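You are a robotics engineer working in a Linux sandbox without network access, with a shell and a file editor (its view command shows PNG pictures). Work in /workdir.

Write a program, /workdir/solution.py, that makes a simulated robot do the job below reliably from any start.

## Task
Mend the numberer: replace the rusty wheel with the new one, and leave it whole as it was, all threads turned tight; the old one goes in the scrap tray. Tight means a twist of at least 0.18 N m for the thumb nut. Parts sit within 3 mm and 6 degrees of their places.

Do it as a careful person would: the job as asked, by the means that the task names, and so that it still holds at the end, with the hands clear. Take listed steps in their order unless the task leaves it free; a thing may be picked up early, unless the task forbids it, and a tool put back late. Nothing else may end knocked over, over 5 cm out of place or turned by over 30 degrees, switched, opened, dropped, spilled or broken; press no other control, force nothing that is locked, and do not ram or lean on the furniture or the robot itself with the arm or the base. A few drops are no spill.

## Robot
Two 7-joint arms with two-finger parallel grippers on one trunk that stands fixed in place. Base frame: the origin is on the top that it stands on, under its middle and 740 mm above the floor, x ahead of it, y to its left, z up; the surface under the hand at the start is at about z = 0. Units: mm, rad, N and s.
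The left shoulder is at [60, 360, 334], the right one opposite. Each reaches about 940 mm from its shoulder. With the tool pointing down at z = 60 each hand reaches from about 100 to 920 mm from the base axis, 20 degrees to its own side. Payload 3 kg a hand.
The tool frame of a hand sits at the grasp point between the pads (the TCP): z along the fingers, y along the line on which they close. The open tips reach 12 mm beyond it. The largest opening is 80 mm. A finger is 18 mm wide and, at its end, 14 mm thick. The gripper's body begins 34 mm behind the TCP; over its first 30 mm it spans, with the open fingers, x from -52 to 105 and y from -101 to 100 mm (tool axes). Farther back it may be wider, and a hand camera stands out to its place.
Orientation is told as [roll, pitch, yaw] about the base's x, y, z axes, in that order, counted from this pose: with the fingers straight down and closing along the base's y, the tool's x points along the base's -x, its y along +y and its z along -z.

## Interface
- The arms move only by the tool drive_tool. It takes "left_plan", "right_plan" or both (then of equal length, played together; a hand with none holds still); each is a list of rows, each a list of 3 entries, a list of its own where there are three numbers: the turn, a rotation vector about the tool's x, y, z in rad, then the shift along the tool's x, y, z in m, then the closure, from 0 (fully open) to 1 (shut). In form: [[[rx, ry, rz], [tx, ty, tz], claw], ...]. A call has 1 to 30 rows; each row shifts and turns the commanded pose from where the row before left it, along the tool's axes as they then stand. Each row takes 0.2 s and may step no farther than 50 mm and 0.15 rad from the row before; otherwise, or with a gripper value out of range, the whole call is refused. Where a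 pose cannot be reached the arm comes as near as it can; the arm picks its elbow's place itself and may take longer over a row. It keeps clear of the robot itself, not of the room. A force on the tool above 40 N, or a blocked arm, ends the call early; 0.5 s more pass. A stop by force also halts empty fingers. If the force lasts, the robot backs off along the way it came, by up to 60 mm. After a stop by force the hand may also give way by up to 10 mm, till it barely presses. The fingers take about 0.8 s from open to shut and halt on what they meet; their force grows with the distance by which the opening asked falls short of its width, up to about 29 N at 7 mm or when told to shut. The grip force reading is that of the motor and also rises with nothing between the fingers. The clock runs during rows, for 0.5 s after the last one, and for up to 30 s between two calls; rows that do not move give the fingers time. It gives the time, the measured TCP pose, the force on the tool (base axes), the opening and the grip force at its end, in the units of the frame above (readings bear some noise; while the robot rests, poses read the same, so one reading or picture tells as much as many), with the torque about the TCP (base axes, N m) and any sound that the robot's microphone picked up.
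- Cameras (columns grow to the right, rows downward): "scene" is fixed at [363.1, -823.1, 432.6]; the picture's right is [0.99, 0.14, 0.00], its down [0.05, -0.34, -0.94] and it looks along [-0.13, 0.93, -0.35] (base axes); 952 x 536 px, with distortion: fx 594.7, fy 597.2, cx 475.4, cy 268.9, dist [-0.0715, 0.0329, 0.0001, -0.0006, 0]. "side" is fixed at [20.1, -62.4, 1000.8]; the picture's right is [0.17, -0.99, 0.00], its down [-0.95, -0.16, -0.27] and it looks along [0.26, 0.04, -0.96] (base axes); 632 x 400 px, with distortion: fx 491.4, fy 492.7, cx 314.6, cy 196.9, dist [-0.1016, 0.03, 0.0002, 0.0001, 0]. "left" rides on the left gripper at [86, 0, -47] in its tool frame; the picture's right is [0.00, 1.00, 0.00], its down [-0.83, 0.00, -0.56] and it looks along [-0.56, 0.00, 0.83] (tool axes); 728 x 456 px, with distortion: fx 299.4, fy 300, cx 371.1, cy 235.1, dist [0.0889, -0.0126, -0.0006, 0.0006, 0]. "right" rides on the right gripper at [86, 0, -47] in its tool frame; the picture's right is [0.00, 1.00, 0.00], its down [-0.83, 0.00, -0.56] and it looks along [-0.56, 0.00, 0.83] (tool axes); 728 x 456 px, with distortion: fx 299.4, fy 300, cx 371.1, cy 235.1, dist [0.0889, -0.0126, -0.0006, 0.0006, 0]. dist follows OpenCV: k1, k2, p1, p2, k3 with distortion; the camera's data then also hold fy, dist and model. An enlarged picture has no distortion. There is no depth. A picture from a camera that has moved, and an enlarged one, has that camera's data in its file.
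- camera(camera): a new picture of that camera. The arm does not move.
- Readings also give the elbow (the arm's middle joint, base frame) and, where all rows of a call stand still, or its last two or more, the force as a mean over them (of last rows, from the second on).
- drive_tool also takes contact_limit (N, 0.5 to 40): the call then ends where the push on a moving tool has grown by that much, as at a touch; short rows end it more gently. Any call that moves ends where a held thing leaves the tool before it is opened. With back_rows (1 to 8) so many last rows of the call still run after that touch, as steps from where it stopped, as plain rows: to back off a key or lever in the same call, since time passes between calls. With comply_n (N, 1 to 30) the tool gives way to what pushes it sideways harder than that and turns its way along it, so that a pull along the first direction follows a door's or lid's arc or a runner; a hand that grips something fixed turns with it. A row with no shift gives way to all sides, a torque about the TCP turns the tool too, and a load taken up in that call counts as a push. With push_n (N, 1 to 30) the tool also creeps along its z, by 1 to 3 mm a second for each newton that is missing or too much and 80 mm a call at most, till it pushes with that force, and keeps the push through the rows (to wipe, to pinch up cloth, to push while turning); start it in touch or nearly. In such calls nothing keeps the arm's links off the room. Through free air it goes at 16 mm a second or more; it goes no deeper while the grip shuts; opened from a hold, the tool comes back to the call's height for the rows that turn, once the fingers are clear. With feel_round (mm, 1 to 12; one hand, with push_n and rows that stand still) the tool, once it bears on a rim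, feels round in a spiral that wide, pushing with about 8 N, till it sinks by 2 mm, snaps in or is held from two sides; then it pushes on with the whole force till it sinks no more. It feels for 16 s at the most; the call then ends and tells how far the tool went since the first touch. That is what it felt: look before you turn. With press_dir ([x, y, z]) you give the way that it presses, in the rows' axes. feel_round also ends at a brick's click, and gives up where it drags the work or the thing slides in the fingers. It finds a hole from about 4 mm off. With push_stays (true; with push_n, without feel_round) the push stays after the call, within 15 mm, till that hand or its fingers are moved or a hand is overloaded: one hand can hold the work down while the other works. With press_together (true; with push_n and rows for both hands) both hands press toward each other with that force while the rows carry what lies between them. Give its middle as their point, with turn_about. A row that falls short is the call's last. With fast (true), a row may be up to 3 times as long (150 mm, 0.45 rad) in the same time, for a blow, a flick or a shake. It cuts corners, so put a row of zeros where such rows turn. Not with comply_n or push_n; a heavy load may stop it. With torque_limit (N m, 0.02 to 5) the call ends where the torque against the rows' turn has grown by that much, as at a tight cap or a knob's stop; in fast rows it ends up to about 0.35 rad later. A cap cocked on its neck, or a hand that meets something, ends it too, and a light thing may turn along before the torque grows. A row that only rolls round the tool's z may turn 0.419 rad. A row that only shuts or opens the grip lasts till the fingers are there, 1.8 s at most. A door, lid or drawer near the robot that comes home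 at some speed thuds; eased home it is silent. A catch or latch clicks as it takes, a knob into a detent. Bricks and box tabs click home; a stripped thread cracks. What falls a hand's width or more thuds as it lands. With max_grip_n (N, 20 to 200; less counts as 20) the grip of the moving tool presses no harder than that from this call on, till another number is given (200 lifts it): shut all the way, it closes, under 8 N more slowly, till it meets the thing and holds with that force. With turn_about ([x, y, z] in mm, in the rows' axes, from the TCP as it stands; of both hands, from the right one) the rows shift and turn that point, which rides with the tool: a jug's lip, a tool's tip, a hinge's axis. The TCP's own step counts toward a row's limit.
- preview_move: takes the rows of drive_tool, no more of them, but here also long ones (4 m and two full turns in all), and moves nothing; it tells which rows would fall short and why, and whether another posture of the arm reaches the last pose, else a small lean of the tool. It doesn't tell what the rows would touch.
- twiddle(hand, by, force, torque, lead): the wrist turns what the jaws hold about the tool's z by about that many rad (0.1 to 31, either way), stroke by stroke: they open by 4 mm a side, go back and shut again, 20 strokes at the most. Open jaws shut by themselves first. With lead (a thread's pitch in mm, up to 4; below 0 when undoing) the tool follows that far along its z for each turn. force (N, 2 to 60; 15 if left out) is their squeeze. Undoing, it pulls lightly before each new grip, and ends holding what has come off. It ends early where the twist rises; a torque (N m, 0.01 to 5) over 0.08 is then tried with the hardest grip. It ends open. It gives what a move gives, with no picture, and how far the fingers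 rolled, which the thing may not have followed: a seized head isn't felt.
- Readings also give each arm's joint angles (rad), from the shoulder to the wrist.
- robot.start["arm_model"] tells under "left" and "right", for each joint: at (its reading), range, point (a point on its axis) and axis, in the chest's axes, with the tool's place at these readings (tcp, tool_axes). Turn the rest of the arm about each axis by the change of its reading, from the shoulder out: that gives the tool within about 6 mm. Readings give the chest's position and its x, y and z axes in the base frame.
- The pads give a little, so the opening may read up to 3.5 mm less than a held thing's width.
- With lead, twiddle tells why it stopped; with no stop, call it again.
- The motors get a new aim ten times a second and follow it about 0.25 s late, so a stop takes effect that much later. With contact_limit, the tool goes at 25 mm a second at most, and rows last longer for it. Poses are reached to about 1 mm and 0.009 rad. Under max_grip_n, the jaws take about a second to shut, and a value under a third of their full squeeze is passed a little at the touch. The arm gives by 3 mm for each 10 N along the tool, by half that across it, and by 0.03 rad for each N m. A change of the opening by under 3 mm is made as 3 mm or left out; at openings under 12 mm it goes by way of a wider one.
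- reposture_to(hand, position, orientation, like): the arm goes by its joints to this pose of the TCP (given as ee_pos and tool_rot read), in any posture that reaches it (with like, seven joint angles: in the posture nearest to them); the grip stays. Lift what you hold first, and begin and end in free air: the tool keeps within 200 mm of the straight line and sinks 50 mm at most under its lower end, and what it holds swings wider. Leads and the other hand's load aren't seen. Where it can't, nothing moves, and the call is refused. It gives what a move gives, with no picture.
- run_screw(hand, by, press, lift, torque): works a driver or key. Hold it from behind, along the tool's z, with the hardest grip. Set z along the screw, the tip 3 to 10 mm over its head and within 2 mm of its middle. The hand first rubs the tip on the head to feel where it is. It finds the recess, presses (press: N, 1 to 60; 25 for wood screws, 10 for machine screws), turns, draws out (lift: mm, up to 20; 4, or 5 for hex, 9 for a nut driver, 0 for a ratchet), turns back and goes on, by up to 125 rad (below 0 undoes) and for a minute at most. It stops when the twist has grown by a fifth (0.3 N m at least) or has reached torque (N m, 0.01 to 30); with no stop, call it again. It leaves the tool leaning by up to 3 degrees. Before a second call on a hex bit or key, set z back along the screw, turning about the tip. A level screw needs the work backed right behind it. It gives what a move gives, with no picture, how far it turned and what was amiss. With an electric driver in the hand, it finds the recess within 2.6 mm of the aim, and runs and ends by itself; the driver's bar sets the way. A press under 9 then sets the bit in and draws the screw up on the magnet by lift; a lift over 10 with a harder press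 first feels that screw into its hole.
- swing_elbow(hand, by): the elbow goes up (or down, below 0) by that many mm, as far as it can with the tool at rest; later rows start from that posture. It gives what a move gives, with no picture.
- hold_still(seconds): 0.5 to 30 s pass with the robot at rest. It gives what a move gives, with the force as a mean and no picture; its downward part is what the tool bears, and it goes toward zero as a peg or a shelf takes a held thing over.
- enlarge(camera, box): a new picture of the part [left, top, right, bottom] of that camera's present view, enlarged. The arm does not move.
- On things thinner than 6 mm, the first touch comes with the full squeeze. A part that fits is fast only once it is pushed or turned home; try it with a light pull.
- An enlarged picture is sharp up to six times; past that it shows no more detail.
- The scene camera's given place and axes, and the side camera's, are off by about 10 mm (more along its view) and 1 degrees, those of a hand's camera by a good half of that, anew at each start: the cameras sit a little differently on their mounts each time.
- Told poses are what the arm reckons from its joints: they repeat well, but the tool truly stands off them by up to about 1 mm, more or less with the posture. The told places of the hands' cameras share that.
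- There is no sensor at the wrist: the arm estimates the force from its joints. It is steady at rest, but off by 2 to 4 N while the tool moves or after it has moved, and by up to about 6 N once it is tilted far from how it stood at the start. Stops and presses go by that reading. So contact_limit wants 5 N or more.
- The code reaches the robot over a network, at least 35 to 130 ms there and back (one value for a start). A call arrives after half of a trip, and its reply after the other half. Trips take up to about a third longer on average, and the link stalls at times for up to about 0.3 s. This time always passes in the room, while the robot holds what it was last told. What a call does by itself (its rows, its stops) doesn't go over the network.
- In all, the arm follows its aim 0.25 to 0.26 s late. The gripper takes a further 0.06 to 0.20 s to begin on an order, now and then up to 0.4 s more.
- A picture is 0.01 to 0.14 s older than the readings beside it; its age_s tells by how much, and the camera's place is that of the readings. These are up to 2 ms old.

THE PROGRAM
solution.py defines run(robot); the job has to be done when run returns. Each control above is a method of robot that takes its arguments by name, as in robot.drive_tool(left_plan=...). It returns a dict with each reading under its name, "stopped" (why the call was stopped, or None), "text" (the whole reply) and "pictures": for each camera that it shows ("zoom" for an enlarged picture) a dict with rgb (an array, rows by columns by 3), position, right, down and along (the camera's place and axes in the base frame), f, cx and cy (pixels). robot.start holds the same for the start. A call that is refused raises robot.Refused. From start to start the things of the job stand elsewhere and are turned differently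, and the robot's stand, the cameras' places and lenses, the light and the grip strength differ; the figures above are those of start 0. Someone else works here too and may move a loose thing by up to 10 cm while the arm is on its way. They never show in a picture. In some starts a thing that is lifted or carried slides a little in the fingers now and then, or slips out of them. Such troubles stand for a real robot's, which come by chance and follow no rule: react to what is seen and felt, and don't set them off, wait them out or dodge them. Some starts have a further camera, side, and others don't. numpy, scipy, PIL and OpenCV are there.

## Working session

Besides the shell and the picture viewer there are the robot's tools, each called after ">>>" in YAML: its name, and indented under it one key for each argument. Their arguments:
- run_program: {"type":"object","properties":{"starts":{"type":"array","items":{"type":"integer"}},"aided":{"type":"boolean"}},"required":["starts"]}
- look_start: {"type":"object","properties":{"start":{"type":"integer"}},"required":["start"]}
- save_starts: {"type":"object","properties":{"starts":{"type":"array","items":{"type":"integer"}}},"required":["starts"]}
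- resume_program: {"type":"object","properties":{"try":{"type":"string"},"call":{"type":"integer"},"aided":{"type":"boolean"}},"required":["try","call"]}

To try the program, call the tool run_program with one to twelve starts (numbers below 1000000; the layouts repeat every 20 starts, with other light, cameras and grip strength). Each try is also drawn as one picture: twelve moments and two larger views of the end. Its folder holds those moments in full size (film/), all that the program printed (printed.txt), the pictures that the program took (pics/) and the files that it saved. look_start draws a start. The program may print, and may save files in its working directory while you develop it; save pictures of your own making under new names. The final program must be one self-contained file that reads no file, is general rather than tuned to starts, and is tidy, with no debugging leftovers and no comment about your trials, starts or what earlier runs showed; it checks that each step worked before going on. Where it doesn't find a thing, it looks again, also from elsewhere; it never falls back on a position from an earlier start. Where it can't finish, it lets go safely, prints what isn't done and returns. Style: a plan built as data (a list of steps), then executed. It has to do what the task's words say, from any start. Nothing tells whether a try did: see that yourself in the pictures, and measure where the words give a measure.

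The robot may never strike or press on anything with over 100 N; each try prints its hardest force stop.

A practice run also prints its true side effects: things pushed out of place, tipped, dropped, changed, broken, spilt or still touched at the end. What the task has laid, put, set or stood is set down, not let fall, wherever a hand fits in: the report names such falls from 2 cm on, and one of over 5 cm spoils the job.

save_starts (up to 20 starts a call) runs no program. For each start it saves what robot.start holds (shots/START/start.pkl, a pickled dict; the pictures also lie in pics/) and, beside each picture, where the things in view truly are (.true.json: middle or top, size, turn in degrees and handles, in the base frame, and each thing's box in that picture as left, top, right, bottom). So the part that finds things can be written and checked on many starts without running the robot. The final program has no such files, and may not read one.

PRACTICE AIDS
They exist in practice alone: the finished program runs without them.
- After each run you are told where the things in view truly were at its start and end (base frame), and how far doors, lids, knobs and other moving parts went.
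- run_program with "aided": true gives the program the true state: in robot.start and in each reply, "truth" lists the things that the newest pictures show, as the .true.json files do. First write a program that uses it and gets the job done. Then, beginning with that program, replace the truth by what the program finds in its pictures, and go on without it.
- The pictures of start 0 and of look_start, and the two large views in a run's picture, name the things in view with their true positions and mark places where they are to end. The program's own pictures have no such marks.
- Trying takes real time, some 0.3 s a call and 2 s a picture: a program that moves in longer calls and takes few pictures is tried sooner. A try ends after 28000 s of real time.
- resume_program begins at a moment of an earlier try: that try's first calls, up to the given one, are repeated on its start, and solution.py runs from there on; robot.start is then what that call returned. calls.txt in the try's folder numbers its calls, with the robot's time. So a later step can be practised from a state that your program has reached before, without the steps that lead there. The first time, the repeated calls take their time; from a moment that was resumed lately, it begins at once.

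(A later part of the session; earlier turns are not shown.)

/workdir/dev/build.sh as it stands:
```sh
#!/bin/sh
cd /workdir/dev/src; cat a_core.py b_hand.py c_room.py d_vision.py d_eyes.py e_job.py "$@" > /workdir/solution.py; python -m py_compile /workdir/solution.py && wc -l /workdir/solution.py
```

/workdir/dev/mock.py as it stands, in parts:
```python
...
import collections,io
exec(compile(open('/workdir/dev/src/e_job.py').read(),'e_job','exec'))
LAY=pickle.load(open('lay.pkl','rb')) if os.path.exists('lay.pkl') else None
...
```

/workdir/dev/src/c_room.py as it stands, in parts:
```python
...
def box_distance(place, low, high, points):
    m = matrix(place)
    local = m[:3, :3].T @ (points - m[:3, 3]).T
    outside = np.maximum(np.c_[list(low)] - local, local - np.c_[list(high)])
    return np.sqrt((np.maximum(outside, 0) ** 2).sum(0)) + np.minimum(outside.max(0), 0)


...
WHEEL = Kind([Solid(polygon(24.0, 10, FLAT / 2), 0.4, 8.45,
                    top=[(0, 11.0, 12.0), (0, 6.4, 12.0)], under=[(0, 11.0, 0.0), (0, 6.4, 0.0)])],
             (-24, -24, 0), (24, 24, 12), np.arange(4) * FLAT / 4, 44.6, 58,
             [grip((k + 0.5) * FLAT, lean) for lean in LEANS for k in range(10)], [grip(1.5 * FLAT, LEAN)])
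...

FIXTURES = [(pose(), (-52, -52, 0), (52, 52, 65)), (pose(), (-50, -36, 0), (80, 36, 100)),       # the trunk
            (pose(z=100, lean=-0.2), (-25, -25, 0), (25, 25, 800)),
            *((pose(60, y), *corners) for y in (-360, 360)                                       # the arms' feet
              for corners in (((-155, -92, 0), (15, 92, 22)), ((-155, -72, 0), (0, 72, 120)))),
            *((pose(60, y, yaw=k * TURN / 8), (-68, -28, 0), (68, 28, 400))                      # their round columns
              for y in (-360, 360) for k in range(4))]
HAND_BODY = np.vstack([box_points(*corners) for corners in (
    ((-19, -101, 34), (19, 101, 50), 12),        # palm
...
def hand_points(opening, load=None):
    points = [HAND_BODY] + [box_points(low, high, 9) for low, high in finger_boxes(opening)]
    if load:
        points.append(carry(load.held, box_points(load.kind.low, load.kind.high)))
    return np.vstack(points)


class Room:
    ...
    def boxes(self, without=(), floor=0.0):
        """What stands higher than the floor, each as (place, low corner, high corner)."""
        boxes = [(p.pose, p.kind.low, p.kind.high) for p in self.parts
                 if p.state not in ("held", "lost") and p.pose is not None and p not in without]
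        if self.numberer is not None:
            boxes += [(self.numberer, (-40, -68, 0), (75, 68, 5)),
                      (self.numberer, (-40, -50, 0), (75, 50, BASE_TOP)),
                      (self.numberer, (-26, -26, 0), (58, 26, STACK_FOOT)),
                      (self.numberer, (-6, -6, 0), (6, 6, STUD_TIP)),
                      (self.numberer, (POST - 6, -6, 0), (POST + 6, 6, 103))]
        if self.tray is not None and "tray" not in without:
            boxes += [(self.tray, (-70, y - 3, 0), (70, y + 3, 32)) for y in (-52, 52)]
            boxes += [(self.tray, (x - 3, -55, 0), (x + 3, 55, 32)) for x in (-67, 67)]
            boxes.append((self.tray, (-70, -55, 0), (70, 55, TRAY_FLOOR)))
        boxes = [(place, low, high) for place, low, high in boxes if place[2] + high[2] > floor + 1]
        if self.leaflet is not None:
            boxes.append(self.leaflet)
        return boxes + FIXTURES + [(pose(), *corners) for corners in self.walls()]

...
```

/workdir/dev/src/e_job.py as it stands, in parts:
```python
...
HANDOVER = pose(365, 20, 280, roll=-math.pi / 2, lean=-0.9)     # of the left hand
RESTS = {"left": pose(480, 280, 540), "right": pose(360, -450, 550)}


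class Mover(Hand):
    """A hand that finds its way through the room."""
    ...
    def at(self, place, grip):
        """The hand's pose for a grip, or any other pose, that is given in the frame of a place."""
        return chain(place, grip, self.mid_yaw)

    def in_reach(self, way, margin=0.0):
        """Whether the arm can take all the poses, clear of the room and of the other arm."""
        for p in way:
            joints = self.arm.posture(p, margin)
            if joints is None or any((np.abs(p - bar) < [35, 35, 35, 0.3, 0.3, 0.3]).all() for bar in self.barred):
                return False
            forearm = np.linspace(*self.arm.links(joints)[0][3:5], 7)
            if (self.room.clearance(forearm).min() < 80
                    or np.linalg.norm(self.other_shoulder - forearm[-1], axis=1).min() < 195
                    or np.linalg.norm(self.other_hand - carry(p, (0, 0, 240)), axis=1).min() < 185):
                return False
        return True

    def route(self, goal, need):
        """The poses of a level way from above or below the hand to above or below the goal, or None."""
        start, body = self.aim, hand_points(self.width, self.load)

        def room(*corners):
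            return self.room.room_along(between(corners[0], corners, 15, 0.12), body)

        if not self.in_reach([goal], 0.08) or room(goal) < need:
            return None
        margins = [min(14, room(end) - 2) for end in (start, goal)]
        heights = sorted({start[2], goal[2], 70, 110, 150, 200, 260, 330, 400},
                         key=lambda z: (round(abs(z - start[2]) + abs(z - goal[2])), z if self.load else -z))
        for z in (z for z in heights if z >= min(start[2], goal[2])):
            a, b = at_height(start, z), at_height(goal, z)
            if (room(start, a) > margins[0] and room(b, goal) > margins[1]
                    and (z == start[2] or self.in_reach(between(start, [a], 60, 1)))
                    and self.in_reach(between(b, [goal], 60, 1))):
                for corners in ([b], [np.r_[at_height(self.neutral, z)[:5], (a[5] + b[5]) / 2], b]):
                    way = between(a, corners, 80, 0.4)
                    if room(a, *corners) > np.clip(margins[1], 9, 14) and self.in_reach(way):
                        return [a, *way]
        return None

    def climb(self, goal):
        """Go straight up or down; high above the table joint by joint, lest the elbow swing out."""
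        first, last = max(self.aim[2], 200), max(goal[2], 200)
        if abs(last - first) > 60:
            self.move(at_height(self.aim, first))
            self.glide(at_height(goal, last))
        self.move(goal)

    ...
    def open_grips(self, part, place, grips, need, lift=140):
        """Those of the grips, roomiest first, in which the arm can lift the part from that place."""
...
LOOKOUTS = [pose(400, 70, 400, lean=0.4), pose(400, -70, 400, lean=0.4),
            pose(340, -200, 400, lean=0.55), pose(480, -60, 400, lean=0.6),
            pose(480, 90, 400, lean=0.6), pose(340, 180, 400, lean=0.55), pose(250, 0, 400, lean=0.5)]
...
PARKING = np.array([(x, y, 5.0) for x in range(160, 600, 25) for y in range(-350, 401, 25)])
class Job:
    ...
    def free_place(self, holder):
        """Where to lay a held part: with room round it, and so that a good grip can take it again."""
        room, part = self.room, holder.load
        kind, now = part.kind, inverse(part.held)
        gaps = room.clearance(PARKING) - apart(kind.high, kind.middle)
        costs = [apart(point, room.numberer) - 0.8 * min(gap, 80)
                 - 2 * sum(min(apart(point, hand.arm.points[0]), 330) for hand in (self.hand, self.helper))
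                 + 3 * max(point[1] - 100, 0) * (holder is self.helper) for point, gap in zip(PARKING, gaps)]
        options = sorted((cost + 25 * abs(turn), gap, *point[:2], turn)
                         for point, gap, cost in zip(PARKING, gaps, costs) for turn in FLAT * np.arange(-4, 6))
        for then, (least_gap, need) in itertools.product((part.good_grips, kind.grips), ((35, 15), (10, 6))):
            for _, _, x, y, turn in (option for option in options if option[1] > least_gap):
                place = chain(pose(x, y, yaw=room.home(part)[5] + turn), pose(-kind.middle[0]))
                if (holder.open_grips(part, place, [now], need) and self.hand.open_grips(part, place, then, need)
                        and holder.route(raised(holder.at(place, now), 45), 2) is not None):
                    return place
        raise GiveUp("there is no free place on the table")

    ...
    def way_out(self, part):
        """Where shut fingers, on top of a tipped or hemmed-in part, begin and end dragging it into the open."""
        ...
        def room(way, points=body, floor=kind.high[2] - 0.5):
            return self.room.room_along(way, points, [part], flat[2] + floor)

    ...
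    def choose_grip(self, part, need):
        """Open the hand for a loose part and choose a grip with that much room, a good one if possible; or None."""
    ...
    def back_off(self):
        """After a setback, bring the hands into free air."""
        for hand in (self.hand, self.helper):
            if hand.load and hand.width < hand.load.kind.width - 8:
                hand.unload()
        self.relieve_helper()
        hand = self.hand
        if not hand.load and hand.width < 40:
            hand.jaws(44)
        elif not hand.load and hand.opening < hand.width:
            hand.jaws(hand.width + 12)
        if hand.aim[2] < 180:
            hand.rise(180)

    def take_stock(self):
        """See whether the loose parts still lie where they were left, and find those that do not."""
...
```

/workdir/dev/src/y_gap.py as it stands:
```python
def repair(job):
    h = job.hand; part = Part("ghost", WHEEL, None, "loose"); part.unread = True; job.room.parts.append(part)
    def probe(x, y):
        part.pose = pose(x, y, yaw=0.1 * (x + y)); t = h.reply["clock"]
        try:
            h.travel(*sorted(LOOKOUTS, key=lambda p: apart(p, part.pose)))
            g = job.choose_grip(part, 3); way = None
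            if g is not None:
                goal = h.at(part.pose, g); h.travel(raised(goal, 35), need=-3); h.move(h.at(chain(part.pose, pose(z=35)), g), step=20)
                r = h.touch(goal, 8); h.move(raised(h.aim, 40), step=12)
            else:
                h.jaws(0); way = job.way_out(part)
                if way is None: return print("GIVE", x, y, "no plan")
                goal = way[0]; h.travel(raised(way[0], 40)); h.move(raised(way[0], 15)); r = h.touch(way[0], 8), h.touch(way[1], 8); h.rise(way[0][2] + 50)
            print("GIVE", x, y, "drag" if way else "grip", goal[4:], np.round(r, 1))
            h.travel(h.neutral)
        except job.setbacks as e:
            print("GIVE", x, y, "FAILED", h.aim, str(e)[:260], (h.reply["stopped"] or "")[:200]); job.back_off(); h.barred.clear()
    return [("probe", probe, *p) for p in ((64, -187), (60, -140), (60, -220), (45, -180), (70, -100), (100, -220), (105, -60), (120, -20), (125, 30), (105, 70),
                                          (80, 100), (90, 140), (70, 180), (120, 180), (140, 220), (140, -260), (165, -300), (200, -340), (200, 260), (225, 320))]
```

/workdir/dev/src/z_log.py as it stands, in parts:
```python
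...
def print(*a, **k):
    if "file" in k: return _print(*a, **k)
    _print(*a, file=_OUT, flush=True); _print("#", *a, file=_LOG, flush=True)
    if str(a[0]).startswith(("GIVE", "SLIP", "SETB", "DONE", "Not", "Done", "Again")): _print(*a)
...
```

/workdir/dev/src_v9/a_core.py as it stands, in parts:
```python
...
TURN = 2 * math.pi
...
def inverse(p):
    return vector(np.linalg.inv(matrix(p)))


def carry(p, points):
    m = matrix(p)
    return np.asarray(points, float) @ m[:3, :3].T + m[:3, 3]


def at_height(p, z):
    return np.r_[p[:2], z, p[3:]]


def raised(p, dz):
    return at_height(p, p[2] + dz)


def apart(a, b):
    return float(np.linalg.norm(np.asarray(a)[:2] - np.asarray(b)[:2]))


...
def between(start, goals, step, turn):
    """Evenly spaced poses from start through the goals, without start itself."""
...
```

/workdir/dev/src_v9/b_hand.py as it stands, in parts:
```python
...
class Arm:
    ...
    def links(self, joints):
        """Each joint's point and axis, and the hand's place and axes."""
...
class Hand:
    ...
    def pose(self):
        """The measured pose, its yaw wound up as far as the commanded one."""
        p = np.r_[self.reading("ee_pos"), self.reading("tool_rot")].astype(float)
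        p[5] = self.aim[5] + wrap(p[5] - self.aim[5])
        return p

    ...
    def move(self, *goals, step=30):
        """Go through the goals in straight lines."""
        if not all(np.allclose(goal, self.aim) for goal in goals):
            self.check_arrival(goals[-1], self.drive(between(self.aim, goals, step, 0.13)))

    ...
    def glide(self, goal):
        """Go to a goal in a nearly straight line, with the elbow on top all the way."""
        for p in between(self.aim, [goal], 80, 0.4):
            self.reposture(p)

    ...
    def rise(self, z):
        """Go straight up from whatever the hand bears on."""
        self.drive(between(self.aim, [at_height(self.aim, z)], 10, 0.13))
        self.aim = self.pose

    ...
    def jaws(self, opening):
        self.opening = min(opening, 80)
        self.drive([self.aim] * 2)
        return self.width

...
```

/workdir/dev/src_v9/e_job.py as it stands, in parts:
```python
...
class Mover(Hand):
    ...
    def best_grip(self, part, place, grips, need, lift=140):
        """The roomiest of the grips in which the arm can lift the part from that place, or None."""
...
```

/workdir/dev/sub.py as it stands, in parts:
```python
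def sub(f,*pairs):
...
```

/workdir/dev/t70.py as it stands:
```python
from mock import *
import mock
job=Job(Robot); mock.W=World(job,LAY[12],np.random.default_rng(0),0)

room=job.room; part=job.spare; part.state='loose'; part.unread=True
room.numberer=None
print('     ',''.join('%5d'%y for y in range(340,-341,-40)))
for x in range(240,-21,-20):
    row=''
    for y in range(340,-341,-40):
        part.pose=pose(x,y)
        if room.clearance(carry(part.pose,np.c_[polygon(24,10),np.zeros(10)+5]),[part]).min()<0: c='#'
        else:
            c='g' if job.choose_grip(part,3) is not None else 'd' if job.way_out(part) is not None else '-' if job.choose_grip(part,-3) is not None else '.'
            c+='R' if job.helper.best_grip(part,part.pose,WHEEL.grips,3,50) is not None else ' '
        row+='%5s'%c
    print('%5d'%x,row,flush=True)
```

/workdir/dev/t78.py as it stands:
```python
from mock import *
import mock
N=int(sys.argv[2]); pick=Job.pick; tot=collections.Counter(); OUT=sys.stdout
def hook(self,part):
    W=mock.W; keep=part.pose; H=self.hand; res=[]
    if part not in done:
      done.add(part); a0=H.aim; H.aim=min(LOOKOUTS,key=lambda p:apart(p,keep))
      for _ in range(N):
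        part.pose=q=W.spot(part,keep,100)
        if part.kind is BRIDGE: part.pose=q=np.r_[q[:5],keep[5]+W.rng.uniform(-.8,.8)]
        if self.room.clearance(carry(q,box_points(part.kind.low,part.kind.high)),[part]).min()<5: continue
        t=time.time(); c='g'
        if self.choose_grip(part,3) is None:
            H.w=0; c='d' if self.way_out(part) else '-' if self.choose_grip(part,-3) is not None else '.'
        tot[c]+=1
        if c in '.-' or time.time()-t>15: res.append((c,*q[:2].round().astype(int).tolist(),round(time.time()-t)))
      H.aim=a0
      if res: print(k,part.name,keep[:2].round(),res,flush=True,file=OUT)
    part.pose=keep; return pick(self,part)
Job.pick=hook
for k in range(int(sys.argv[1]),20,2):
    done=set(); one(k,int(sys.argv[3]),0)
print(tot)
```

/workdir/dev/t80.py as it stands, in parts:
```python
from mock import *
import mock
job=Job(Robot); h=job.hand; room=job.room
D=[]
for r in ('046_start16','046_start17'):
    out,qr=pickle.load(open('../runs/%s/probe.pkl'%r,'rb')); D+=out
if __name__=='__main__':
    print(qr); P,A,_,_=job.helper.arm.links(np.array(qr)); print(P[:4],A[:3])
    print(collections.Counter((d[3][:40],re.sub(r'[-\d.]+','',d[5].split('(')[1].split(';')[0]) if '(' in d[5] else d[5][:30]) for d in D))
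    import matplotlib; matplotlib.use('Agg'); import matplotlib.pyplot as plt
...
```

```bash
cd /workdir/dev; cat > t81.py <<'E'
from t80 import *
def seg(P,a,b):
    a,b=np.array(a,float),np.array(b,float); t=np.clip((P-a)@(b-a)/((b-a)@(b-a)),0,1); return np.linalg.norm(P-a-t[:,None]*(b-a),axis=1).min()
def feats(g,w,q):
    H=carry(g,hand_points(w)); pts=h.arm.links(q)[0]; fa=np.linspace(*pts[3:5],13); wr=np.linspace(pts[5],pts[6],3)
    bd=lambda i,P:min(box_distance(*FIXTURES[k],P).min() for k in i)
    return dict(Hfoot=bd((3,4),H),Hcol=seg(H,(60,-360,0),(60,-360,334)),Hsh=seg(H,(51.6,-290,334),(68,-430,334)),Wsh=seg(wr,(51.6,-290,334),(68,-430,334)),Wcol=seg(wr,(60,-360,0),(60,-360,334)),Fsh=seg(fa,(51.6,-290,334),(68,-430,334)),
      Htr=bd((0,1),H),Hpole=bd((2,),H),Hax=seg(H,(0,0,0),(0,0,900)),Fpole=bd((2,),fa),Fax=seg(fa,(0,0,0),(0,0,900)),Wax=seg(wr,(0,0,0),(0,0,900)),Lfoot=bd((5,6),H),Lcol=seg(H,(60,360,0),(60,360,334)))
F=[feats(*d[:3]) for d in D]; K=list(F[0]); X=np.array([[f[k] for k in K] for f in F]); ok=np.array([d[3]=='ok' for d in D])
if __name__=='__main__':
    print(' '*44,' '.join('%5s'%k for k in K))
    for p in (0,1,3,10): print('%44s'%('ok pct %d'%p),' '.join('%5d'%v for v in np.percentile(X[ok],p,axis=0)))
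    lim=X[ok].min(0); n=0
    for d,x in sorted(zip(D,X.tolist()),key=lambda t:(t[0][5][-0:].count('other'),t[0][5].count('body'),t[0][0][2])):
        if d[3]=='ok': continue
        if (np.array(x)<lim).any(): n+=1; continue
        print('O' if 'other' in d[5].split(';')[0] else 'B' if 'body' in d[5] else '-','%4d %4d %3d %5.2f %5.2f w%2d'%(*d[0][[0,1,2,4,5]],d[1]),' '*11,' '.join('%5d'%v for v in x))
    print('explained',n,'of',(~ok).sum())
    print('forces',np.percentile([np.linalg.norm(d[6]) for d in D if d[3]=='ok'],[50,90,99,100]))
    print('posture dev',np.percentile([np.abs(d[2]-d[4]).max() for d in D if d[3]=='ok'],[50,75,90,99,100]))
E
python t81.py
```

```text
                                             Hfoot  Hcol   Hsh   Wsh  Wcol   Fsh   Htr Hpole   Hax Fpole   Fax   Wax Lfoot  Lcol
                                    ok pct 0    16    70    44   148   166   172     2     2     1    74    18    48    18    95
                                    ok pct 1    30    80    55   155   175   189     2     6     4    86    37    62    37   102
                                    ok pct 3    38    87    62   164   191   196     4    10    13    99    55    77    52   108
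                                   ok pct 10    62   101    79   182   207   219    11    25    31   118    81   103   108   177
-   68  177  22  0.66 -0.27 w58               333   420   413   462   520   461    23    62    91   180   199   199    40    96
-  155  217  22  0.66  0.12 w58               399   491   489   542   599   539   124   180   209   287   305   305    61    98
-   95 -141  22  0.00 -0.57 w 1                45   117   105   252   221   261    18    40    66    92    85   104   318   405
-  162 -265  22  0.66 -0.13 w44                46    93   192   230   184   223   164   214   245   200   165   326   448   539
-  117  -89  22  0.00 -1.68 w44               133   205   163   297   276   311     7    26    54   104   105   106   255   341
-  227 -319  55  0.00 -2.26 w44                72    75   108   179   172   177   215   252   286   182   144   312   516   602
-   85 -130  55  0.20 -3.52 w58                57   129   122   246   237   265     4    12    32    97    88    99   300   378
-  205 -315  55 -0.25 -3.53 w44                94    80   137   183   171   179   235   275   304   185   148   336   516   600
-   80 -125  55  0.00 -0.30 w 1                59   130   123   245   235   264     5    24    51    83    75    85   299   380
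-   82 -142  55 -0.25 -0.55 w44                51   124   121   241   230   258    17    20    37   101    90   105   313   387
-  207 -165  55  0.66 -1.49 w 1                60    96   121   176   197   176   136   176   209   184   143   302   414   487
-   95 -110  55  0.20 -2.08 w 1                87   135    76   232   233   239    14    21    48    98    81   104   307   382
-   65 -118 110  0.66 -0.60 w 1                56   110   102   187   214   190    62    52    77   159   118   186   334   404
-   78 -123 110  0.66 -0.69 w58                53   105    99   182   208   183    47    64    87   166   123   202   349   418
-  126  -59 110  0.35 -2.25 w 1               135   165    99   245   277   262    29     5    34   114    92   100   280   349
-  220 -225 110  0.20 -1.36 w58                72    97   124   189   201   189   162   203   226   197   152   276   446   510
-   89 -107 110  0.00 -2.92 w 1                87   149   116   223   254   272    44    26    42   100    82    86   294   363
-   99 -118 110  0.20 -2.46 w58                99   123    79   205   230   233    40    23    52   104    78   100   319   388
-   56 -137 110  0.00 -1.10 w 1                89   132    86   196   222   241    50    11    38    77    57    75   322   392
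-  214  -82 150  0.66 -2.24 w 1               151   101    53   203   257   203    74    96   117   163   119   176   328   391
-   35 -166 150  0.00 -4.42 w58                72    83    56   150   195   213   113    78    99    76    43    87   391   439
-   52 -146 150  0.35 -0.66 w 1                70    95    58   155   194   189    97    55    79   122    81   138   360   423
-   76  -62 150  0.00 -3.29 w 1               139   194   148   243   297   316    39    18    17    97    76    76   256   318
-   68 -138 150  0.00 -3.88 w44                89   123    60   174   221   241    79    60    74    94    66    83   346   399
-  127 -127 150  0.66 -3.24 w 1                80   135   100   198   238   235    68    18    45    82    54    76   314   378
-   52  -69 200  0.35 -1.79 w 1               181   159    92   191   257   250    92    10    27    86    45    71   313   344
-  160 -154 200  0.66 -1.26 w58               117    88    73   153   189   177   156   159   165   188   135   277   433   467
-  100 -105 260  0.35 -3.44 w44               190   155    88   196   265   313   151    28     4   106    61    61   334   350
-  158 -213 260  0.35 -0.51 w 1               168    73    51   150   183   235   232   175   183   202   146   255   469   500
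-   69 -129 330  0.50  0.05 w 1               242   134    72   194   253   322   229    91    70   183   124   142   392   389
-  134 -246 330  0.66  1.10 w44               207   120    65   165   210   267   277   151   148   167   112   147   472   450
-  108 -226 330  0.66  0.38 w58               206   102    63   161   203   282   260   147   150   204   146   207   466   472
-  131  -95 400  0.66 -2.87 w 1               314   183   134   230   287   354   292    47    29    95    28    51   418   376
B  178 -225  22  0.50 -0.76 w 1                47    76   161   203   183   199   141   181   216   190   153   312   444   529
B  160 -291  22  0.85 -0.26 w 1                60    84   196   262   180   239   200   250   280   200   176   386   483   574
B  138 -244  22  0.50  0.02 w 1                23    81   168   199   171   199   121   165   198   176   139   257   418   508
B  207 -296  22  0.50  0.17 w 1                75    88   208   235   207   228   194   239   273   203   169   329   480   570
B   93 -163  22  0.50 -0.44 w 1                21    89   126   200   191   200    66    92   122   150   118   197   347   438
B  195 -225  22  0.66 -3.74 w58                26    85   120   225   189   225    51    61    81   167   135   211   359   428
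B  136 -180  22  0.20 -3.02 w58                27    84    65   225   186   225    47    80   114   131   107   158   352   443
B  127 -227  22  0.66  0.17 w58                35    95   186   220   191   220    97   140   172   183   146   248   396   488
B  229 -236  22  0.50 -3.64 w 1                55    89    99   249   194   248    98   130   146   196   161   247   397   472
B  212 -222  22  0.66 -3.47 w44                38    79    91   217   183   217    70    88   113   161   129   209   382   466
B  145 -196  22  0.35 -0.49 w44                30    82   128   201   187   201    98   128   162   170   133   229   390   479
B  157 -219  22  0.66 -0.27 w44                61    86   189   233   199   230   141   181   215   203   167   304   410   500
B  104 -161  22 -0.25 -4.61 w58                23    78    47   192   179   192    76   103   131   118    90   163   391   481
B   87 -196  55 -0.25 -2.65 w58                42    84    99   200   181   205    48    79   112   100    77   129   364   443
B   89 -163  55  0.66 -0.19 w58                29    96   135   210   205   210    45    98   131   171   135   210   343   428
B  110 -200  55  0.00 -2.87 w44                40    73    45   191   167   198    62    90   123   120    91   152   372   457
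B  183 -200  55  0.85 -0.86 w 1                56    95   173   232   200   220   166   205   235   202   171   346   459   532
B  133 -187  55  0.66 -3.71 w44                22    91   125   214   207   214    26    10    42   116    92   139   333   403
B  199 -275  55  0.50  0.24 w 1                71    91   177   222   209   222   170   213   248   206   167   304   460   548
B  167 -199  55  0.00 -0.30 w44                50    87    85   212   193   215   104   130   162   159   126   188   383   467
B  226 -303  55  0.35  0.15 w58                83    90   188   218   209   215   208   252   287   204   167   331   495   581
B  172 -169  55  0.66 -3.07 w 1                35    89    71   192   193   192    39    75   108   114    86   152   346   433
B   69 -143  55  0.85 -0.56 w58                25    87   134   192   191   192    54    89   118   175   135   227   345   431
B  171 -252  55  0.50  0.69 w44                48    84   165   202   202   202   123   167   201   174   136   227   419   497
B  161 -186  55 -0.25 -3.85 w58                41    95   112   199   198   199   125   168   202   174   135   219   404   480
B  153 -185  55  0.35 -0.36 w58                51    96   128   207   205   207   105   129   160   180   141   224   379   463
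B   57 -181 110  0.85 -0.01 w44                26    78   109   193   193   201    50    77   107   176   136   211   362   439
B  199 -208 110  0.85 -1.23 w58                57    80   122   185   183   177   187   224   247   183   151   358   483   547
B  222 -262 110  0.20 -3.96 w58                71    83   100   192   186   203   199   226   242   189   147   239   469   520
B  160 -296 110  0.85 -0.37 w44                74    82   124   225   174   223   219   262   294   204   175   396   508   586
B   60 -227 150  0.66 -3.97 w44                36    81    57   154   182   187   105    14    64    88    54   115   371   415
B   65 -123 260  0.20 -2.90 w 1               180   127    57   163   233   278   164    22    33    91    45    62   357   380
B   42 -126 260  0.20 -2.41 w44               181   128    60   154   224   264   160    15    41    81    32    72   375   405
O   87 -224  55  0.50  0.37 w 1                26    76   125   182   169   182    73   106   139   131    98   176   386   466
O  175 -137  55  0.50 -2.14 w58                65    73    53   176   202   176    48    87   121   145   108   192   359   444
O   56 -176 110  0.00 -2.75 w 1                31    79    57   168   183   201    59    54    83    86    57   105   362   432
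O  137 -161 150  0.50 -3.04 w58                75    91    67   161   196   197    77    68    86   109    72   122   357   424
O  171 -111 150  0.50 -1.95 w58               129   106    51   177   224   187    85    84   106   158   112   181   366   416
O  196 -194 150  0.66 -3.26 w44                80    84    68   167   189   191   116    95   116   143   103   161   388   446
O  172 -210 200  0.20 -4.15 w 1               118    88    49   150   194   227   186   160   169   171   126   170   439   463
O   54 -129 200  0.35 -0.29 w 1               118   117    63   160   223   239   117    61    70   131    88   115   340   389
O  180 -222 200 -0.25 -0.94 w 1               114    80    51   148   189   223   153   141   158   174   129   178   420   467
O   86 -124 260  0.00 -0.58 w44               181   135    65   171   238   287   158    32    47   128    80    89   367   388
O  132 -132 260  0.66 -3.08 w44               169   120    51   155   224   255   164    47    53    88    42    74   358   393
O   87 -134 260  0.00 -3.79 w 1               184   128    58   161   228   278   169    87    81   130    79    94   380   398
O   51 -133 260  0.20 -2.66 w58               169   115    46   150   220   263   159    25    40    84    35    73   371   397
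O  213  -96 260  0.85 -2.30 w 1               197    99    67   172   230   194   172   114   121   147    90   176   378   404
O  124 -172 330  0.20 -1.28 w 1               228   119    67   156   204   280   256   128   116   173   107   177   459   445
O  109 -191 330  0.20  0.49 w 1               219   118    68   161   211   289   259   114   118   171   109   150   448   447
O   34 -117 330  0.66 -0.35 w 1               233   129    61   174   236   296   225    62    78   180   119   157   395   386
O   51 -189 330 -0.25 -2.39 w58               209   109    63   150   209   288   246    74    81   130    70    99   452   441
O  151 -162 330  0.20 -3.70 w 1               241   120    65   186   240   310   253   141   113   167   107   127   442   427
O   87 -185 330  0.20  0.11 w 1               218    84    48   152   205   285   255   108   104   162    99   144   443   444
O  172 -317 330  0.85  1.05 w44               211    87    61   174   194   234   297   224   225   193   136   222   518   505
O   96 -182 330  0.00 -2.32 w58               218   131    68   150   204   284   244    97   102   150    84   131   458   456
O   36 -141 330  0.35  0.37 w58               223   127    64   185   247   320   224    33    43   135    76    84   400   392
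O   35 -131 330  0.66 -0.35 w58               227   116    48   162   223   286   221    74    85   180   118   166   407   400
O   50 -213 400  0.50 -2.00 w 1               273   110    72   158   187   296   333   146   154   103    30   225   555   523
O   56 -255 400  0.00 -4.03 w58               268    93    56   169   196   299   342   178   170   133    57   176   564   544
O  112 -246 400 -0.25 -3.63 w58               268    97    65   185   206   312   337   216   197   185   113   233   550   530
O   53 -272 400  0.50 -4.61 w 1               265    95    54   166   204   282   350   102   100   118    53   109   558   518
O  198 -240 400  0.66 -0.47 w58               290   145   130   248   257   364   357   270   253   240   190   367   575   557
O  184 -269 400  0.85 -0.37 w44               286   132   122   239   242   349   366   296   284   237   198   390   590   576
O   54 -235 400  0.20 -0.79 w 1               269   116    66   169   198   304   341   138   153   149    74   194   548   528
O   33 -258 400 -0.25 -3.99 w58               266    85    64   163   183   294   344   193   189   139    65   220   570   555
O   86 -254 400  0.50 -4.30 w44               266    98    56   173   214   295   341   100    91   132    66   108   535   491
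explained 59 of 158
forces [1.96 3.14 4.66 7.62]
posture dev [0.04 0.05 0.13 0.31 0.4 ]
```

```bash
cd /workdir/dev; cat > t82.py <<'E'
from t80 import *
ok=np.array([d[3]=='ok' for d in D])
def fix(col,sh,foot,pole):
    return [(pose(), (-52, -52, 0), (52, 52, 65)), (pose(), (-50, -36, 0), (80, 36, 100)),(pose(z=100, lean=-0.2), (-pole, -pole, 0), (pole,pole, 800)),
      *((pose(60, y), *c) for y in (-360, 360) for c in (((-155, -92-foot, 0), (15+foot, 92+foot, 22+foot)), ((-155, -72-foot, 0), (foot, 72+foot, 120+foot)),((-sh,-70-sh,334-sh),(sh,70+sh,334+sh)))),
      *((pose(60, y, yaw=k * TURN / 8), (-col, -.414*col, 0), (col, .414*col, 400)) for y in (-360, 360) for k in range(4))]
H=[carry(d[0],hand_points(d[1])) for d in D]; FA=[np.linspace(*h.arm.links(d[2])[0][3:5],7) for d in D]
WS=np.array([np.linalg.norm(h.other_shoulder-fa[-1],axis=1).min() for fa in FA]); print('ws ok',np.percentile(WS[ok],[0,1,5,10]))
OH=np.array([np.linalg.norm(h.other_hand-carry(d[0],(0,0,240)),axis=1).min() for d in D])
for col,sh,foot,pole in ((68,0,0,25),(90,55,15,25),(90,55,15,40),(94,60,20,40),(94,60,20,45),(94,66,25,45),(94,66,25,55)):
    B=fix(col,sh,foot,pole); r=np.array([min(box_distance(*b,P).min() for b in B) for P in H]); f=np.array([min(box_distance(*b,P).min() for b in B) for P in FA])
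    for ws,fl in ((195,80),(195,60),(180,60)):
        p=(r>3)&(f>fl)&(WS>ws)&(OH>185); print((col,sh,foot,pole),ws,fl,'allowed ok',(p&ok).sum(),'allowed refused',(p&~ok).sum(),[np.r_[D[i][0][[0,1,2]].round(),D[i][0][4:].round(1)].tolist() for i in np.where(p&~ok)[0]] if (p&~ok).sum()<7 and ws==195 and fl==60 else '')
E
python t82.py
```

```text
ws ok [168.27 187.37 202.15 215.78]
(68, 0, 0, 25) 195 80 allowed ok 473 allowed refused 108 
(68, 0, 0, 25) 195 60 allowed ok 475 allowed refused 118 
(68, 0, 0, 25) 180 60 allowed ok 488 allowed refused 134 
(90, 55, 15, 25) 195 80 allowed ok 378 allowed refused 23 
(90, 55, 15, 25) 195 60 allowed ok 402 allowed refused 30 
(90, 55, 15, 25) 180 60 allowed ok 406 allowed refused 33 
(90, 55, 15, 40) 195 80 allowed ok 344 allowed refused 11 
(90, 55, 15, 40) 195 60 allowed ok 370 allowed refused 17 
(90, 55, 15, 40) 180 60 allowed ok 374 allowed refused 20 
(94, 60, 20, 40) 195 80 allowed ok 322 allowed refused 8 
(94, 60, 20, 40) 195 60 allowed ok 351 allowed refused 14 
(94, 60, 20, 40) 180 60 allowed ok 354 allowed refused 16 
(94, 60, 20, 45) 195 80 allowed ok 309 allowed refused 5 
(94, 60, 20, 45) 195 60 allowed ok 338 allowed refused 8 
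(94, 60, 20, 45) 180 60 allowed ok 341 allowed refused 10 
(94, 66, 25, 45) 195 80 allowed ok 279 allowed refused 3 
(94, 66, 25, 45) 195 60 allowed ok 311 allowed refused 6 [[100.0, -105.0, 260.0, 0.4, -3.4], [114.0, -85.0, 400.0, 0.7, -2.7], [131.0, -95.0, 400.0, 0.7, -2.9], [96.0, -142.0, 22.0, 0.0, -0.6], [89.0, -107.0, 110.0, 0.0, -2.9], [118.0, -90.0, 22.0, 0.0, -1.7]]
(94, 66, 25, 45) 180 60 allowed ok 313 allowed refused 8 
(94, 66, 25, 55) 195 80 allowed ok 238 allowed refused 0 
(94, 66, 25, 55) 195 60 allowed ok 270 allowed refused 1 [[131.0, -95.0, 400.0, 0.7, -2.9]]
(94, 66, 25, 55) 180 60 allowed ok 272 allowed refused 3 
```

```bash
cd /workdir/dev; cat > e.py <<'E'
from sub import sub
sub('c_room.py',
(('FIXTURES = [','HAND_BODY ='),'''TRUNK_FOOT = [(pose(), (-52, -52, 0), (52, 52, 65)), (pose(), (-50, -36, 0), (80, 36, 100))]
ROBOT = [(pose(z=100, lean=-0.2), (-27, -27, 0), (27, 27, 800))]                     # the trunk's pole
ROBOT += [(pose(60, y), *corners) for y in (-360, 360) for corners in (
    ((-155, -92, 0), (15, 92, 22)), ((-155, -72, 0), (0, 72, 120)),                  # an arm's foot
    ((-45, -115, 289), (45, 115, 379)))]                                             # and its shoulder
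ROBOT += [(pose(60, y, yaw=k * TURN / 8), (-72, -30, 0), (72, 30, 400))              # the round column between them
          for y in (-360, 360) for k in range(4)]
'''),
("return boxes + FIXTURES + [","return boxes + TRUNK_FOOT + ROBOT + ["))
sub('e_job.py',
('''        """Whether the arm can take all the poses, clear of the room and of the other arm."""
''','''        """Whether the arm can take all the poses, clear of the room and of the robot."""
'''),
('''                return False
        return True

    def route''','''                return False
        body = np.vstack([carry(p, ROUGH_HAND) for p in way])
        return body[:, 0].min() > 160 or all(box_distance(*box, body).min() > KEEP_CLEAR for box in ROBOT)

    def route'''),
('''RESTS = {"left": pose(480, 280, 540), "right": pose(360, -450, 550)}
''','''RESTS = {"left": pose(480, 280, 540), "right": pose(360, -450, 550)}
ROUGH_HAND = hand_points(WHEEL.opening)
KEEP_CLEAR = 22                      # the robot lets its hands come no closer to itself
'''),
('''        if hand.aim[2] < 180:
            hand.rise(180)
''','''        if hand.aim[2] < 180:
            free = hand.in_reach(between(hand.aim, [at_height(hand.aim, 180)], 40, 1))
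            hand.rise(180 if free else hand.aim[2] + 40)
'''))
E
python e.py; sed -i 's/^            if r < 2.*$//' src/y_body.py; cat > t82.py <<'E'
from t80 import *
ok=np.array([d[3]=='ok' for d in D]); p=np.array([h.in_reach([d[0]]) for d in D]); print((p&ok).sum(),(p&~ok).sum())
E
export OMP_NUM_THREADS=1; python t82.py; python - <<'E'
s=open('t70.py').read().replace("c='g' if job.choose_grip(part,3) is not None else 'd' if job.way_out(part) is not None","job.hand.aim=LOOKOUTS[6]; c='g' if job.choose_grip(part,3) is not None else 'd' if job.hand.jaws(0)==0 and job.way_out(part) is not None").replace("job.helper.best_grip(part,part.pose,WHEEL.grips,3,50) is not None","job.helper.open_grips(part,part.pose,WHEEL.grips,3,50)").replace("range(240,-21,-20)","range(240-20*int(sys.argv[1]),19,-40)").replace("room.numberer=None","room.numberer=None; mock.W.true={part:pose(900,900)}")
open('t70.py','w').write(s)
E
(timeout 570 python t70.py 0 > a.txt & timeout 570 python t70.py 1 >b.txt; wait); head -1 a.txt; (tail -n +2 a.txt; tail -n +2 b.txt) | sort -rn
```

```text
337 6
        340  300  260  220  180  140  100   60   20  -20  -60 -100 -140 -180 -220 -260 -300 -340
  240    gR   gR   gR   gR   gR   gR   gR   gR   gR   gR   gR   gR   gR   gR   gR   gR   gR   g 
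  220    gR   gR   gR   gR   gR   gR   gR   gR   gR   gR   gR   gR   gR   gR   gR   gR   g    g 
  200    .    .R   gR   gR   gR   gR   gR   gR   gR   gR   gR   gR   gR   gR   gR   g    g    . 
  180    .    .    .R   gR   gR   gR   gR   gR   gR   gR   gR   gR   gR   gR   g    g    .    . 
  160    .    .    .    gR   gR   gR   gR   gR   gR   gR   gR   gR   gR   gR   g    .    .    . 
  140     #   .    .    .R   gR   gR   gR   gR   gR   gR   gR   gR   gR   gR   g    .    .     #
  120     #    #   .    .    gR   gR   gR   gR   d    d    gR   gR   gR   g    d    .     #    #
  100     #    #   .    .    .R   .R   dR   d     #    #   d    g    g    g    d    .     #    #
   80     #    #    #   .    .R   .R   .R   .     #    #   .    g    g    g    .     #    #    #
   60     #    #    #   .    .    .R   .R    #    #    #    #   g    g    d    .     #    #    #
   40     #    #    #   .    .    .    .     #    #    #    #   d    g    d    .     #    #    #
   20     #    #    #   .    .    .    .     #    #    #    #   .    .    .    .     #    #    #
```

```bash
cd /workdir/dev; cat > e.py <<'E'
from sub import sub
sub('e_job.py',
(('        costs = [apart(point','        options = sorted((cost'),'''        shoulders = [hand.arm.points[0] for hand in (self.hand, self.helper)]
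        costs = [apart(point, room.numberer) - 0.8 * min(gap, 80) + 2 * max(210 - point[0], 0)
                 + 2 * sum(max(330 - apart(point, shoulder), 0) for shoulder in shoulders)
                 + 3 * max(point[1] - 100, 0) * (holder is self.helper) for point, gap in zip(PARKING, gaps)]
'''))
E
python e.py; export OMP_NUM_THREADS=1 GAP=8; (timeout 578 python t78.py 0 20 1 > a.txt 2>&1 & timeout 578 python t78.py 1 20 1 > b.txt 2>&1; wait); cat a.txt b.txt
```

```text
0 wheel 4 [535. 225.] [('.', 606, 186, 3), ('.', 566, 302, 14), ('.', 614, 271, 2), ('.', 584, 153, 2), ('.', 529, 260, 45), ('.', 459, 286, 48), ('.', 616, 192, 2), ('.', 579, 277, 9), ('.', 552, 146, 8), ('.', 484, 289, 54), ('.', 465, 250, 51), ('.', 552, 306, 34), ('.', 550, 175, 28), ('.', 512, 166, 48), ('.', 607, 269, 3), ('.', 491, 210, 49), ('.', 577, 242, 11), ('.', 515, 161, 44), ('.', 573, 216, 11), ('.', 556, 143, 6)]
13 bridge [ 389. -325.] [('d', 419, -420, 20)]
19 wheel 4 [485. 300.] [('.', 574, 264, 2), ('.', 547, 241, 2)]
Counter({'g': 953, 'd': 19, '.': 2})
```

```bash
cd /workdir/dev; python - <<'E'
s=open('src/y_gap.py').read(); i=s.index('((64, -187)')
s=s[:i]+'''((64, -187), (60, -140), (45, -180), (60, -100), (45, -105), (100, -220), (80, -180), (105, -60), (120, -20), (125, 30), (105, 70),
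   (100, 100), (120, 140), (120, 180), (160, 220), (140, -220), (180, -260), (200, -300), (220, -340), (200, 260), (225, 320), (304, -365), (228, -305), (168, -227))]
'''
open('src/y_gap.py','w').write(s)
E
./build.sh z_log.py y_gap.py
```

```text
1762 /workdir/solution.py
```

>>> run_program:
  starts: [13]
  aided: true

```text
start 13: the program ran to its end; ended at 728 s after 549 calls; force stops 0; side effects: none; picture: runs/047_start13/film.png
truly, at the start (base frame, mm): wheel middle [385.0, -75.0, 36.0], turned -90.0 degrees; wheel middle [385.0, -75.0, 48.0], turned -90.0 degrees; wheel middle [438.0, -213.0, 6.0], turned -62.0 degrees; wheel middle [385.0, -75.0, 72.0], turned -90.0 degrees; wheel middle [385.0, -75.0, 84.0], turned -90.0 degrees; brass bridge middle [406.0, -75.0, 96.0], turned -90.0 degrees; thumb nut middle [385.0, -75.0, 108.0], turned -90.0 degrees; rusty wheel middle [385.0, -75.0, 60.0], turned -90.0 degrees; scrap tray top [369.0, 265.0, 4.0], turned -69.0 degrees; numberer leaflet middle [608.0, -125.0, 133.0], turned -88.0 degrees; scrap tray middle [369.0, 265.0, 16.0], turned -69.0 degrees
truly, at the end (base frame, mm): wheel middle [385.0, -75.0, 36.0], turned -90.0 degrees; wheel middle [385.0, -75.0, 48.0], turned -90.0 degrees; wheel middle [438.0, -213.0, 6.0], turned -62.0 degrees; wheel middle [385.0, -75.0, 72.0], turned -90.0 degrees; wheel middle [385.0, -75.0, 84.0], turned -90.0 degrees; brass bridge middle [406.0, -75.0, 96.0], turned -90.0 degrees; thumb nut middle [385.0, -75.0, 108.0], turned -90.0 degrees; rusty wheel middle [385.0, -75.0, 60.0], turned -90.0 degrees; scrap tray top [369.0, 265.0, 4.0], turned -69.0 degrees; numberer leaflet middle [608.0, -125.0, 133.0], turned -88.0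 degrees; scrap tray middle [369.0, 265.0, 16.0], turned -69.0 degrees
GIVE 64 -187 grip [0.66 0.58] 0.3
GIVE 64 -187 FAILED [  66.48 -185.37   56.12    0.      0.66    0.58] there is no clear way for the hand 
GIVE 60 -140 grip [ 0.66 -0.15] 0.8
GIVE 45 -180 grip [0.66 0.64] 1.1
GIVE 45 -180 FAILED [  47.39 -178.23   56.12    0.      0.66    0.64] there is no clear way for the hand 
GIVE 60 -100 grip [ 0.66 -0.54] 0.8
GIVE 45 -105 no plan
GIVE 100 -220 drag [0.66 0.57] [0.6 0.9]
GIVE 100 -220 FAILED [ 112.1  -207.9    77.7    -0.      0.66    0.57] there is no clear way for the hand 
GIVE 80 -180 grip [0.66 1.  ] 0.8
GIVE 105 -60 drag [ 0.66 -0.74] [0.6 1.1]
GIVE 120 -20 drag [ 0.66 -1.  ] [0.6 0.9]
GIVE 125 30 grip [-0.25 -3.04] 0.9
GIVE 105 70 grip [0.66 0.22] 0.9
GIVE 100 100 no plan
GIVE 120 140 grip [ 0.66 -0.7 ] 0.8
GIVE 120 180 grip [ 0.66 -1.1 ] 0.9
GIVE 120 180 FAILED [121.34 177.35  56.12   0.     0.66  -1.1 ] there is no clear way for the hand 
GIVE 160 220 grip [ 0.66 -0.64] 0.5
GIVE 140 -220 grip [0.66 0.48] 1.2
GIVE 140 -220 FAILED [ 142.63 -218.62   56.12    0.      0.66    0.48] there is no clear way for the hand 
GIVE 180 -260 grip [ 0.66 -0.15] 0.9
GIVE 200 -300 grip [ 0.66 -0.26] 0.3
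GIVE 220 -340 grip [0.66 0.25] 1.1
GIVE 200 260 grip [ 0.66 -0.18] 0.7
GIVE 225 320 no plan
GIVE 304 -365 grip [ 0.   -1.39] 1.4
GIVE 228 -305 grip [ 0.35 -0.47] 0.8
GIVE 168 -227 grip [-0.25 -2.44] 0.8
Done: the numberer is mended and the rusty wheel lies in the scrap tray.
```

```bash
cd /workdir/dev; cat > e.py <<'E'
from sub import sub
sub('e_job.py',
('''        """The poses of a level way from above or below the hand to above or below the goal, or None."""
''','''        """The poses of a level way from above or below the hand to above or below the goal, or None.

        Close to the robot, the climb to that way may have to slant forward, out from under a shoulder.
        """
'''),
('''        for z in (z for z in heights if z >= min(start[2], goal[2])):
            a, b = at_height(start, z), at_height(goal, z)
''','''        slants = (0, 0.8) if min(start[0], goal[0]) < 240 else (0,)
        for slant, z in itertools.product(slants, (z for z in heights if z >= min(start[2], goal[2]))):
            a, b = (at_height(p, z) + pose(slant * np.clip(z - p[2], 0, 200) * (p[0] < 240)) for p in (start, goal))
'''),
('''        """Go straight up or down; high above the table joint by joint, lest the elbow swing out."""
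        first, last = max(self.aim[2], 200), max(goal[2], 200)
        if abs(last - first) > 60:
            self.move(at_height(self.aim, first))
            self.glide(at_height(goal, last))
''','''        """Go up or down in a straight line; high above the table joint by joint, lest the elbow swing out."""
        start, first, last = self.aim, max(self.aim[2], 200), max(goal[2], 200)
        if abs(last - first) > 60:
            slope = (goal - start) / (goal[2] - start[2])
            self.move(start + slope * (first - start[2]))
            self.glide(start + slope * (last - start[2]))
'''))
s=open('t78.py').read()
s=s.replace("H.aim=min(LOOKOUTS,key=lambda p:apart(p,keep))","H.aim=L0=next(p for p in sorted(LOOKOUTS,key=lambda p:apart(p,keep)) if H.route(p,20))")
s=s.replace("""        if self.choose_grip(part,3) is None:
""","""        H.aim=L0; g=self.choose_grip(part,3)
        if g is not None:
            H.aim=raised(H.at(q,g),40); part.held=inverse(g); part.state='held'; H.load=part; H.w=part.kind.width
            if not any(H.route(p,2) for p in (at_height(H.neutral,200),H.neutral)): c='X'
            part.state='loose'; H.load=None
        else:
""").replace("c in '.-'","c in '.-X'")
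open('t78.py','w').write(s)
E
python e.py; export OMP_NUM_THREADS=1 GAP=8; (timeout 578 python t78.py 0 16 2 > a.txt 2>&1 & timeout 578 python t78.py 1 16 2 > b.txt 2>&1; wait); cat a.txt b.txt
```

```text
0 wheel 4 [535. 225.] [('.', 609, 232, 2), ('.', 590, 156, 2)]
12 new wheel [ 150. -210.] [('.', 117, -247, 2), ('.', 107, -225, 2), ('.', 64, -217, 2), ('.', 119, -227, 2)]
16 bridge [ 439. -300.] [('d', 470, -376, 17)]
Counter({'g': 759, 'd': 15, '.': 6})
1 bridge [ 389. -325.] [('d', 420, -386, 16)]
11 new wheel [ 274. -277.] [('.', 208, -350, 2)]
13 bridge [ 364. -325.] [('d', 368, -422, 20)]
17 new wheel [ 258. -230.] [('.', 168, -270, 2)]
19 wheel 4 [485. 300.] [('.', 579, 312, 2), ('-', 552, 270, 2), ('.', 577, 323, 2), ('.', 562, 245, 2), ('.', 574, 311, 3)]
Counter({'g': 776, 'd': 8, '.': 6, '-': 1})
```

```bash
cd /workdir/dev; ./build.sh z_log.py y_gap.py
```

```text
1767 /workdir/solution.py
```

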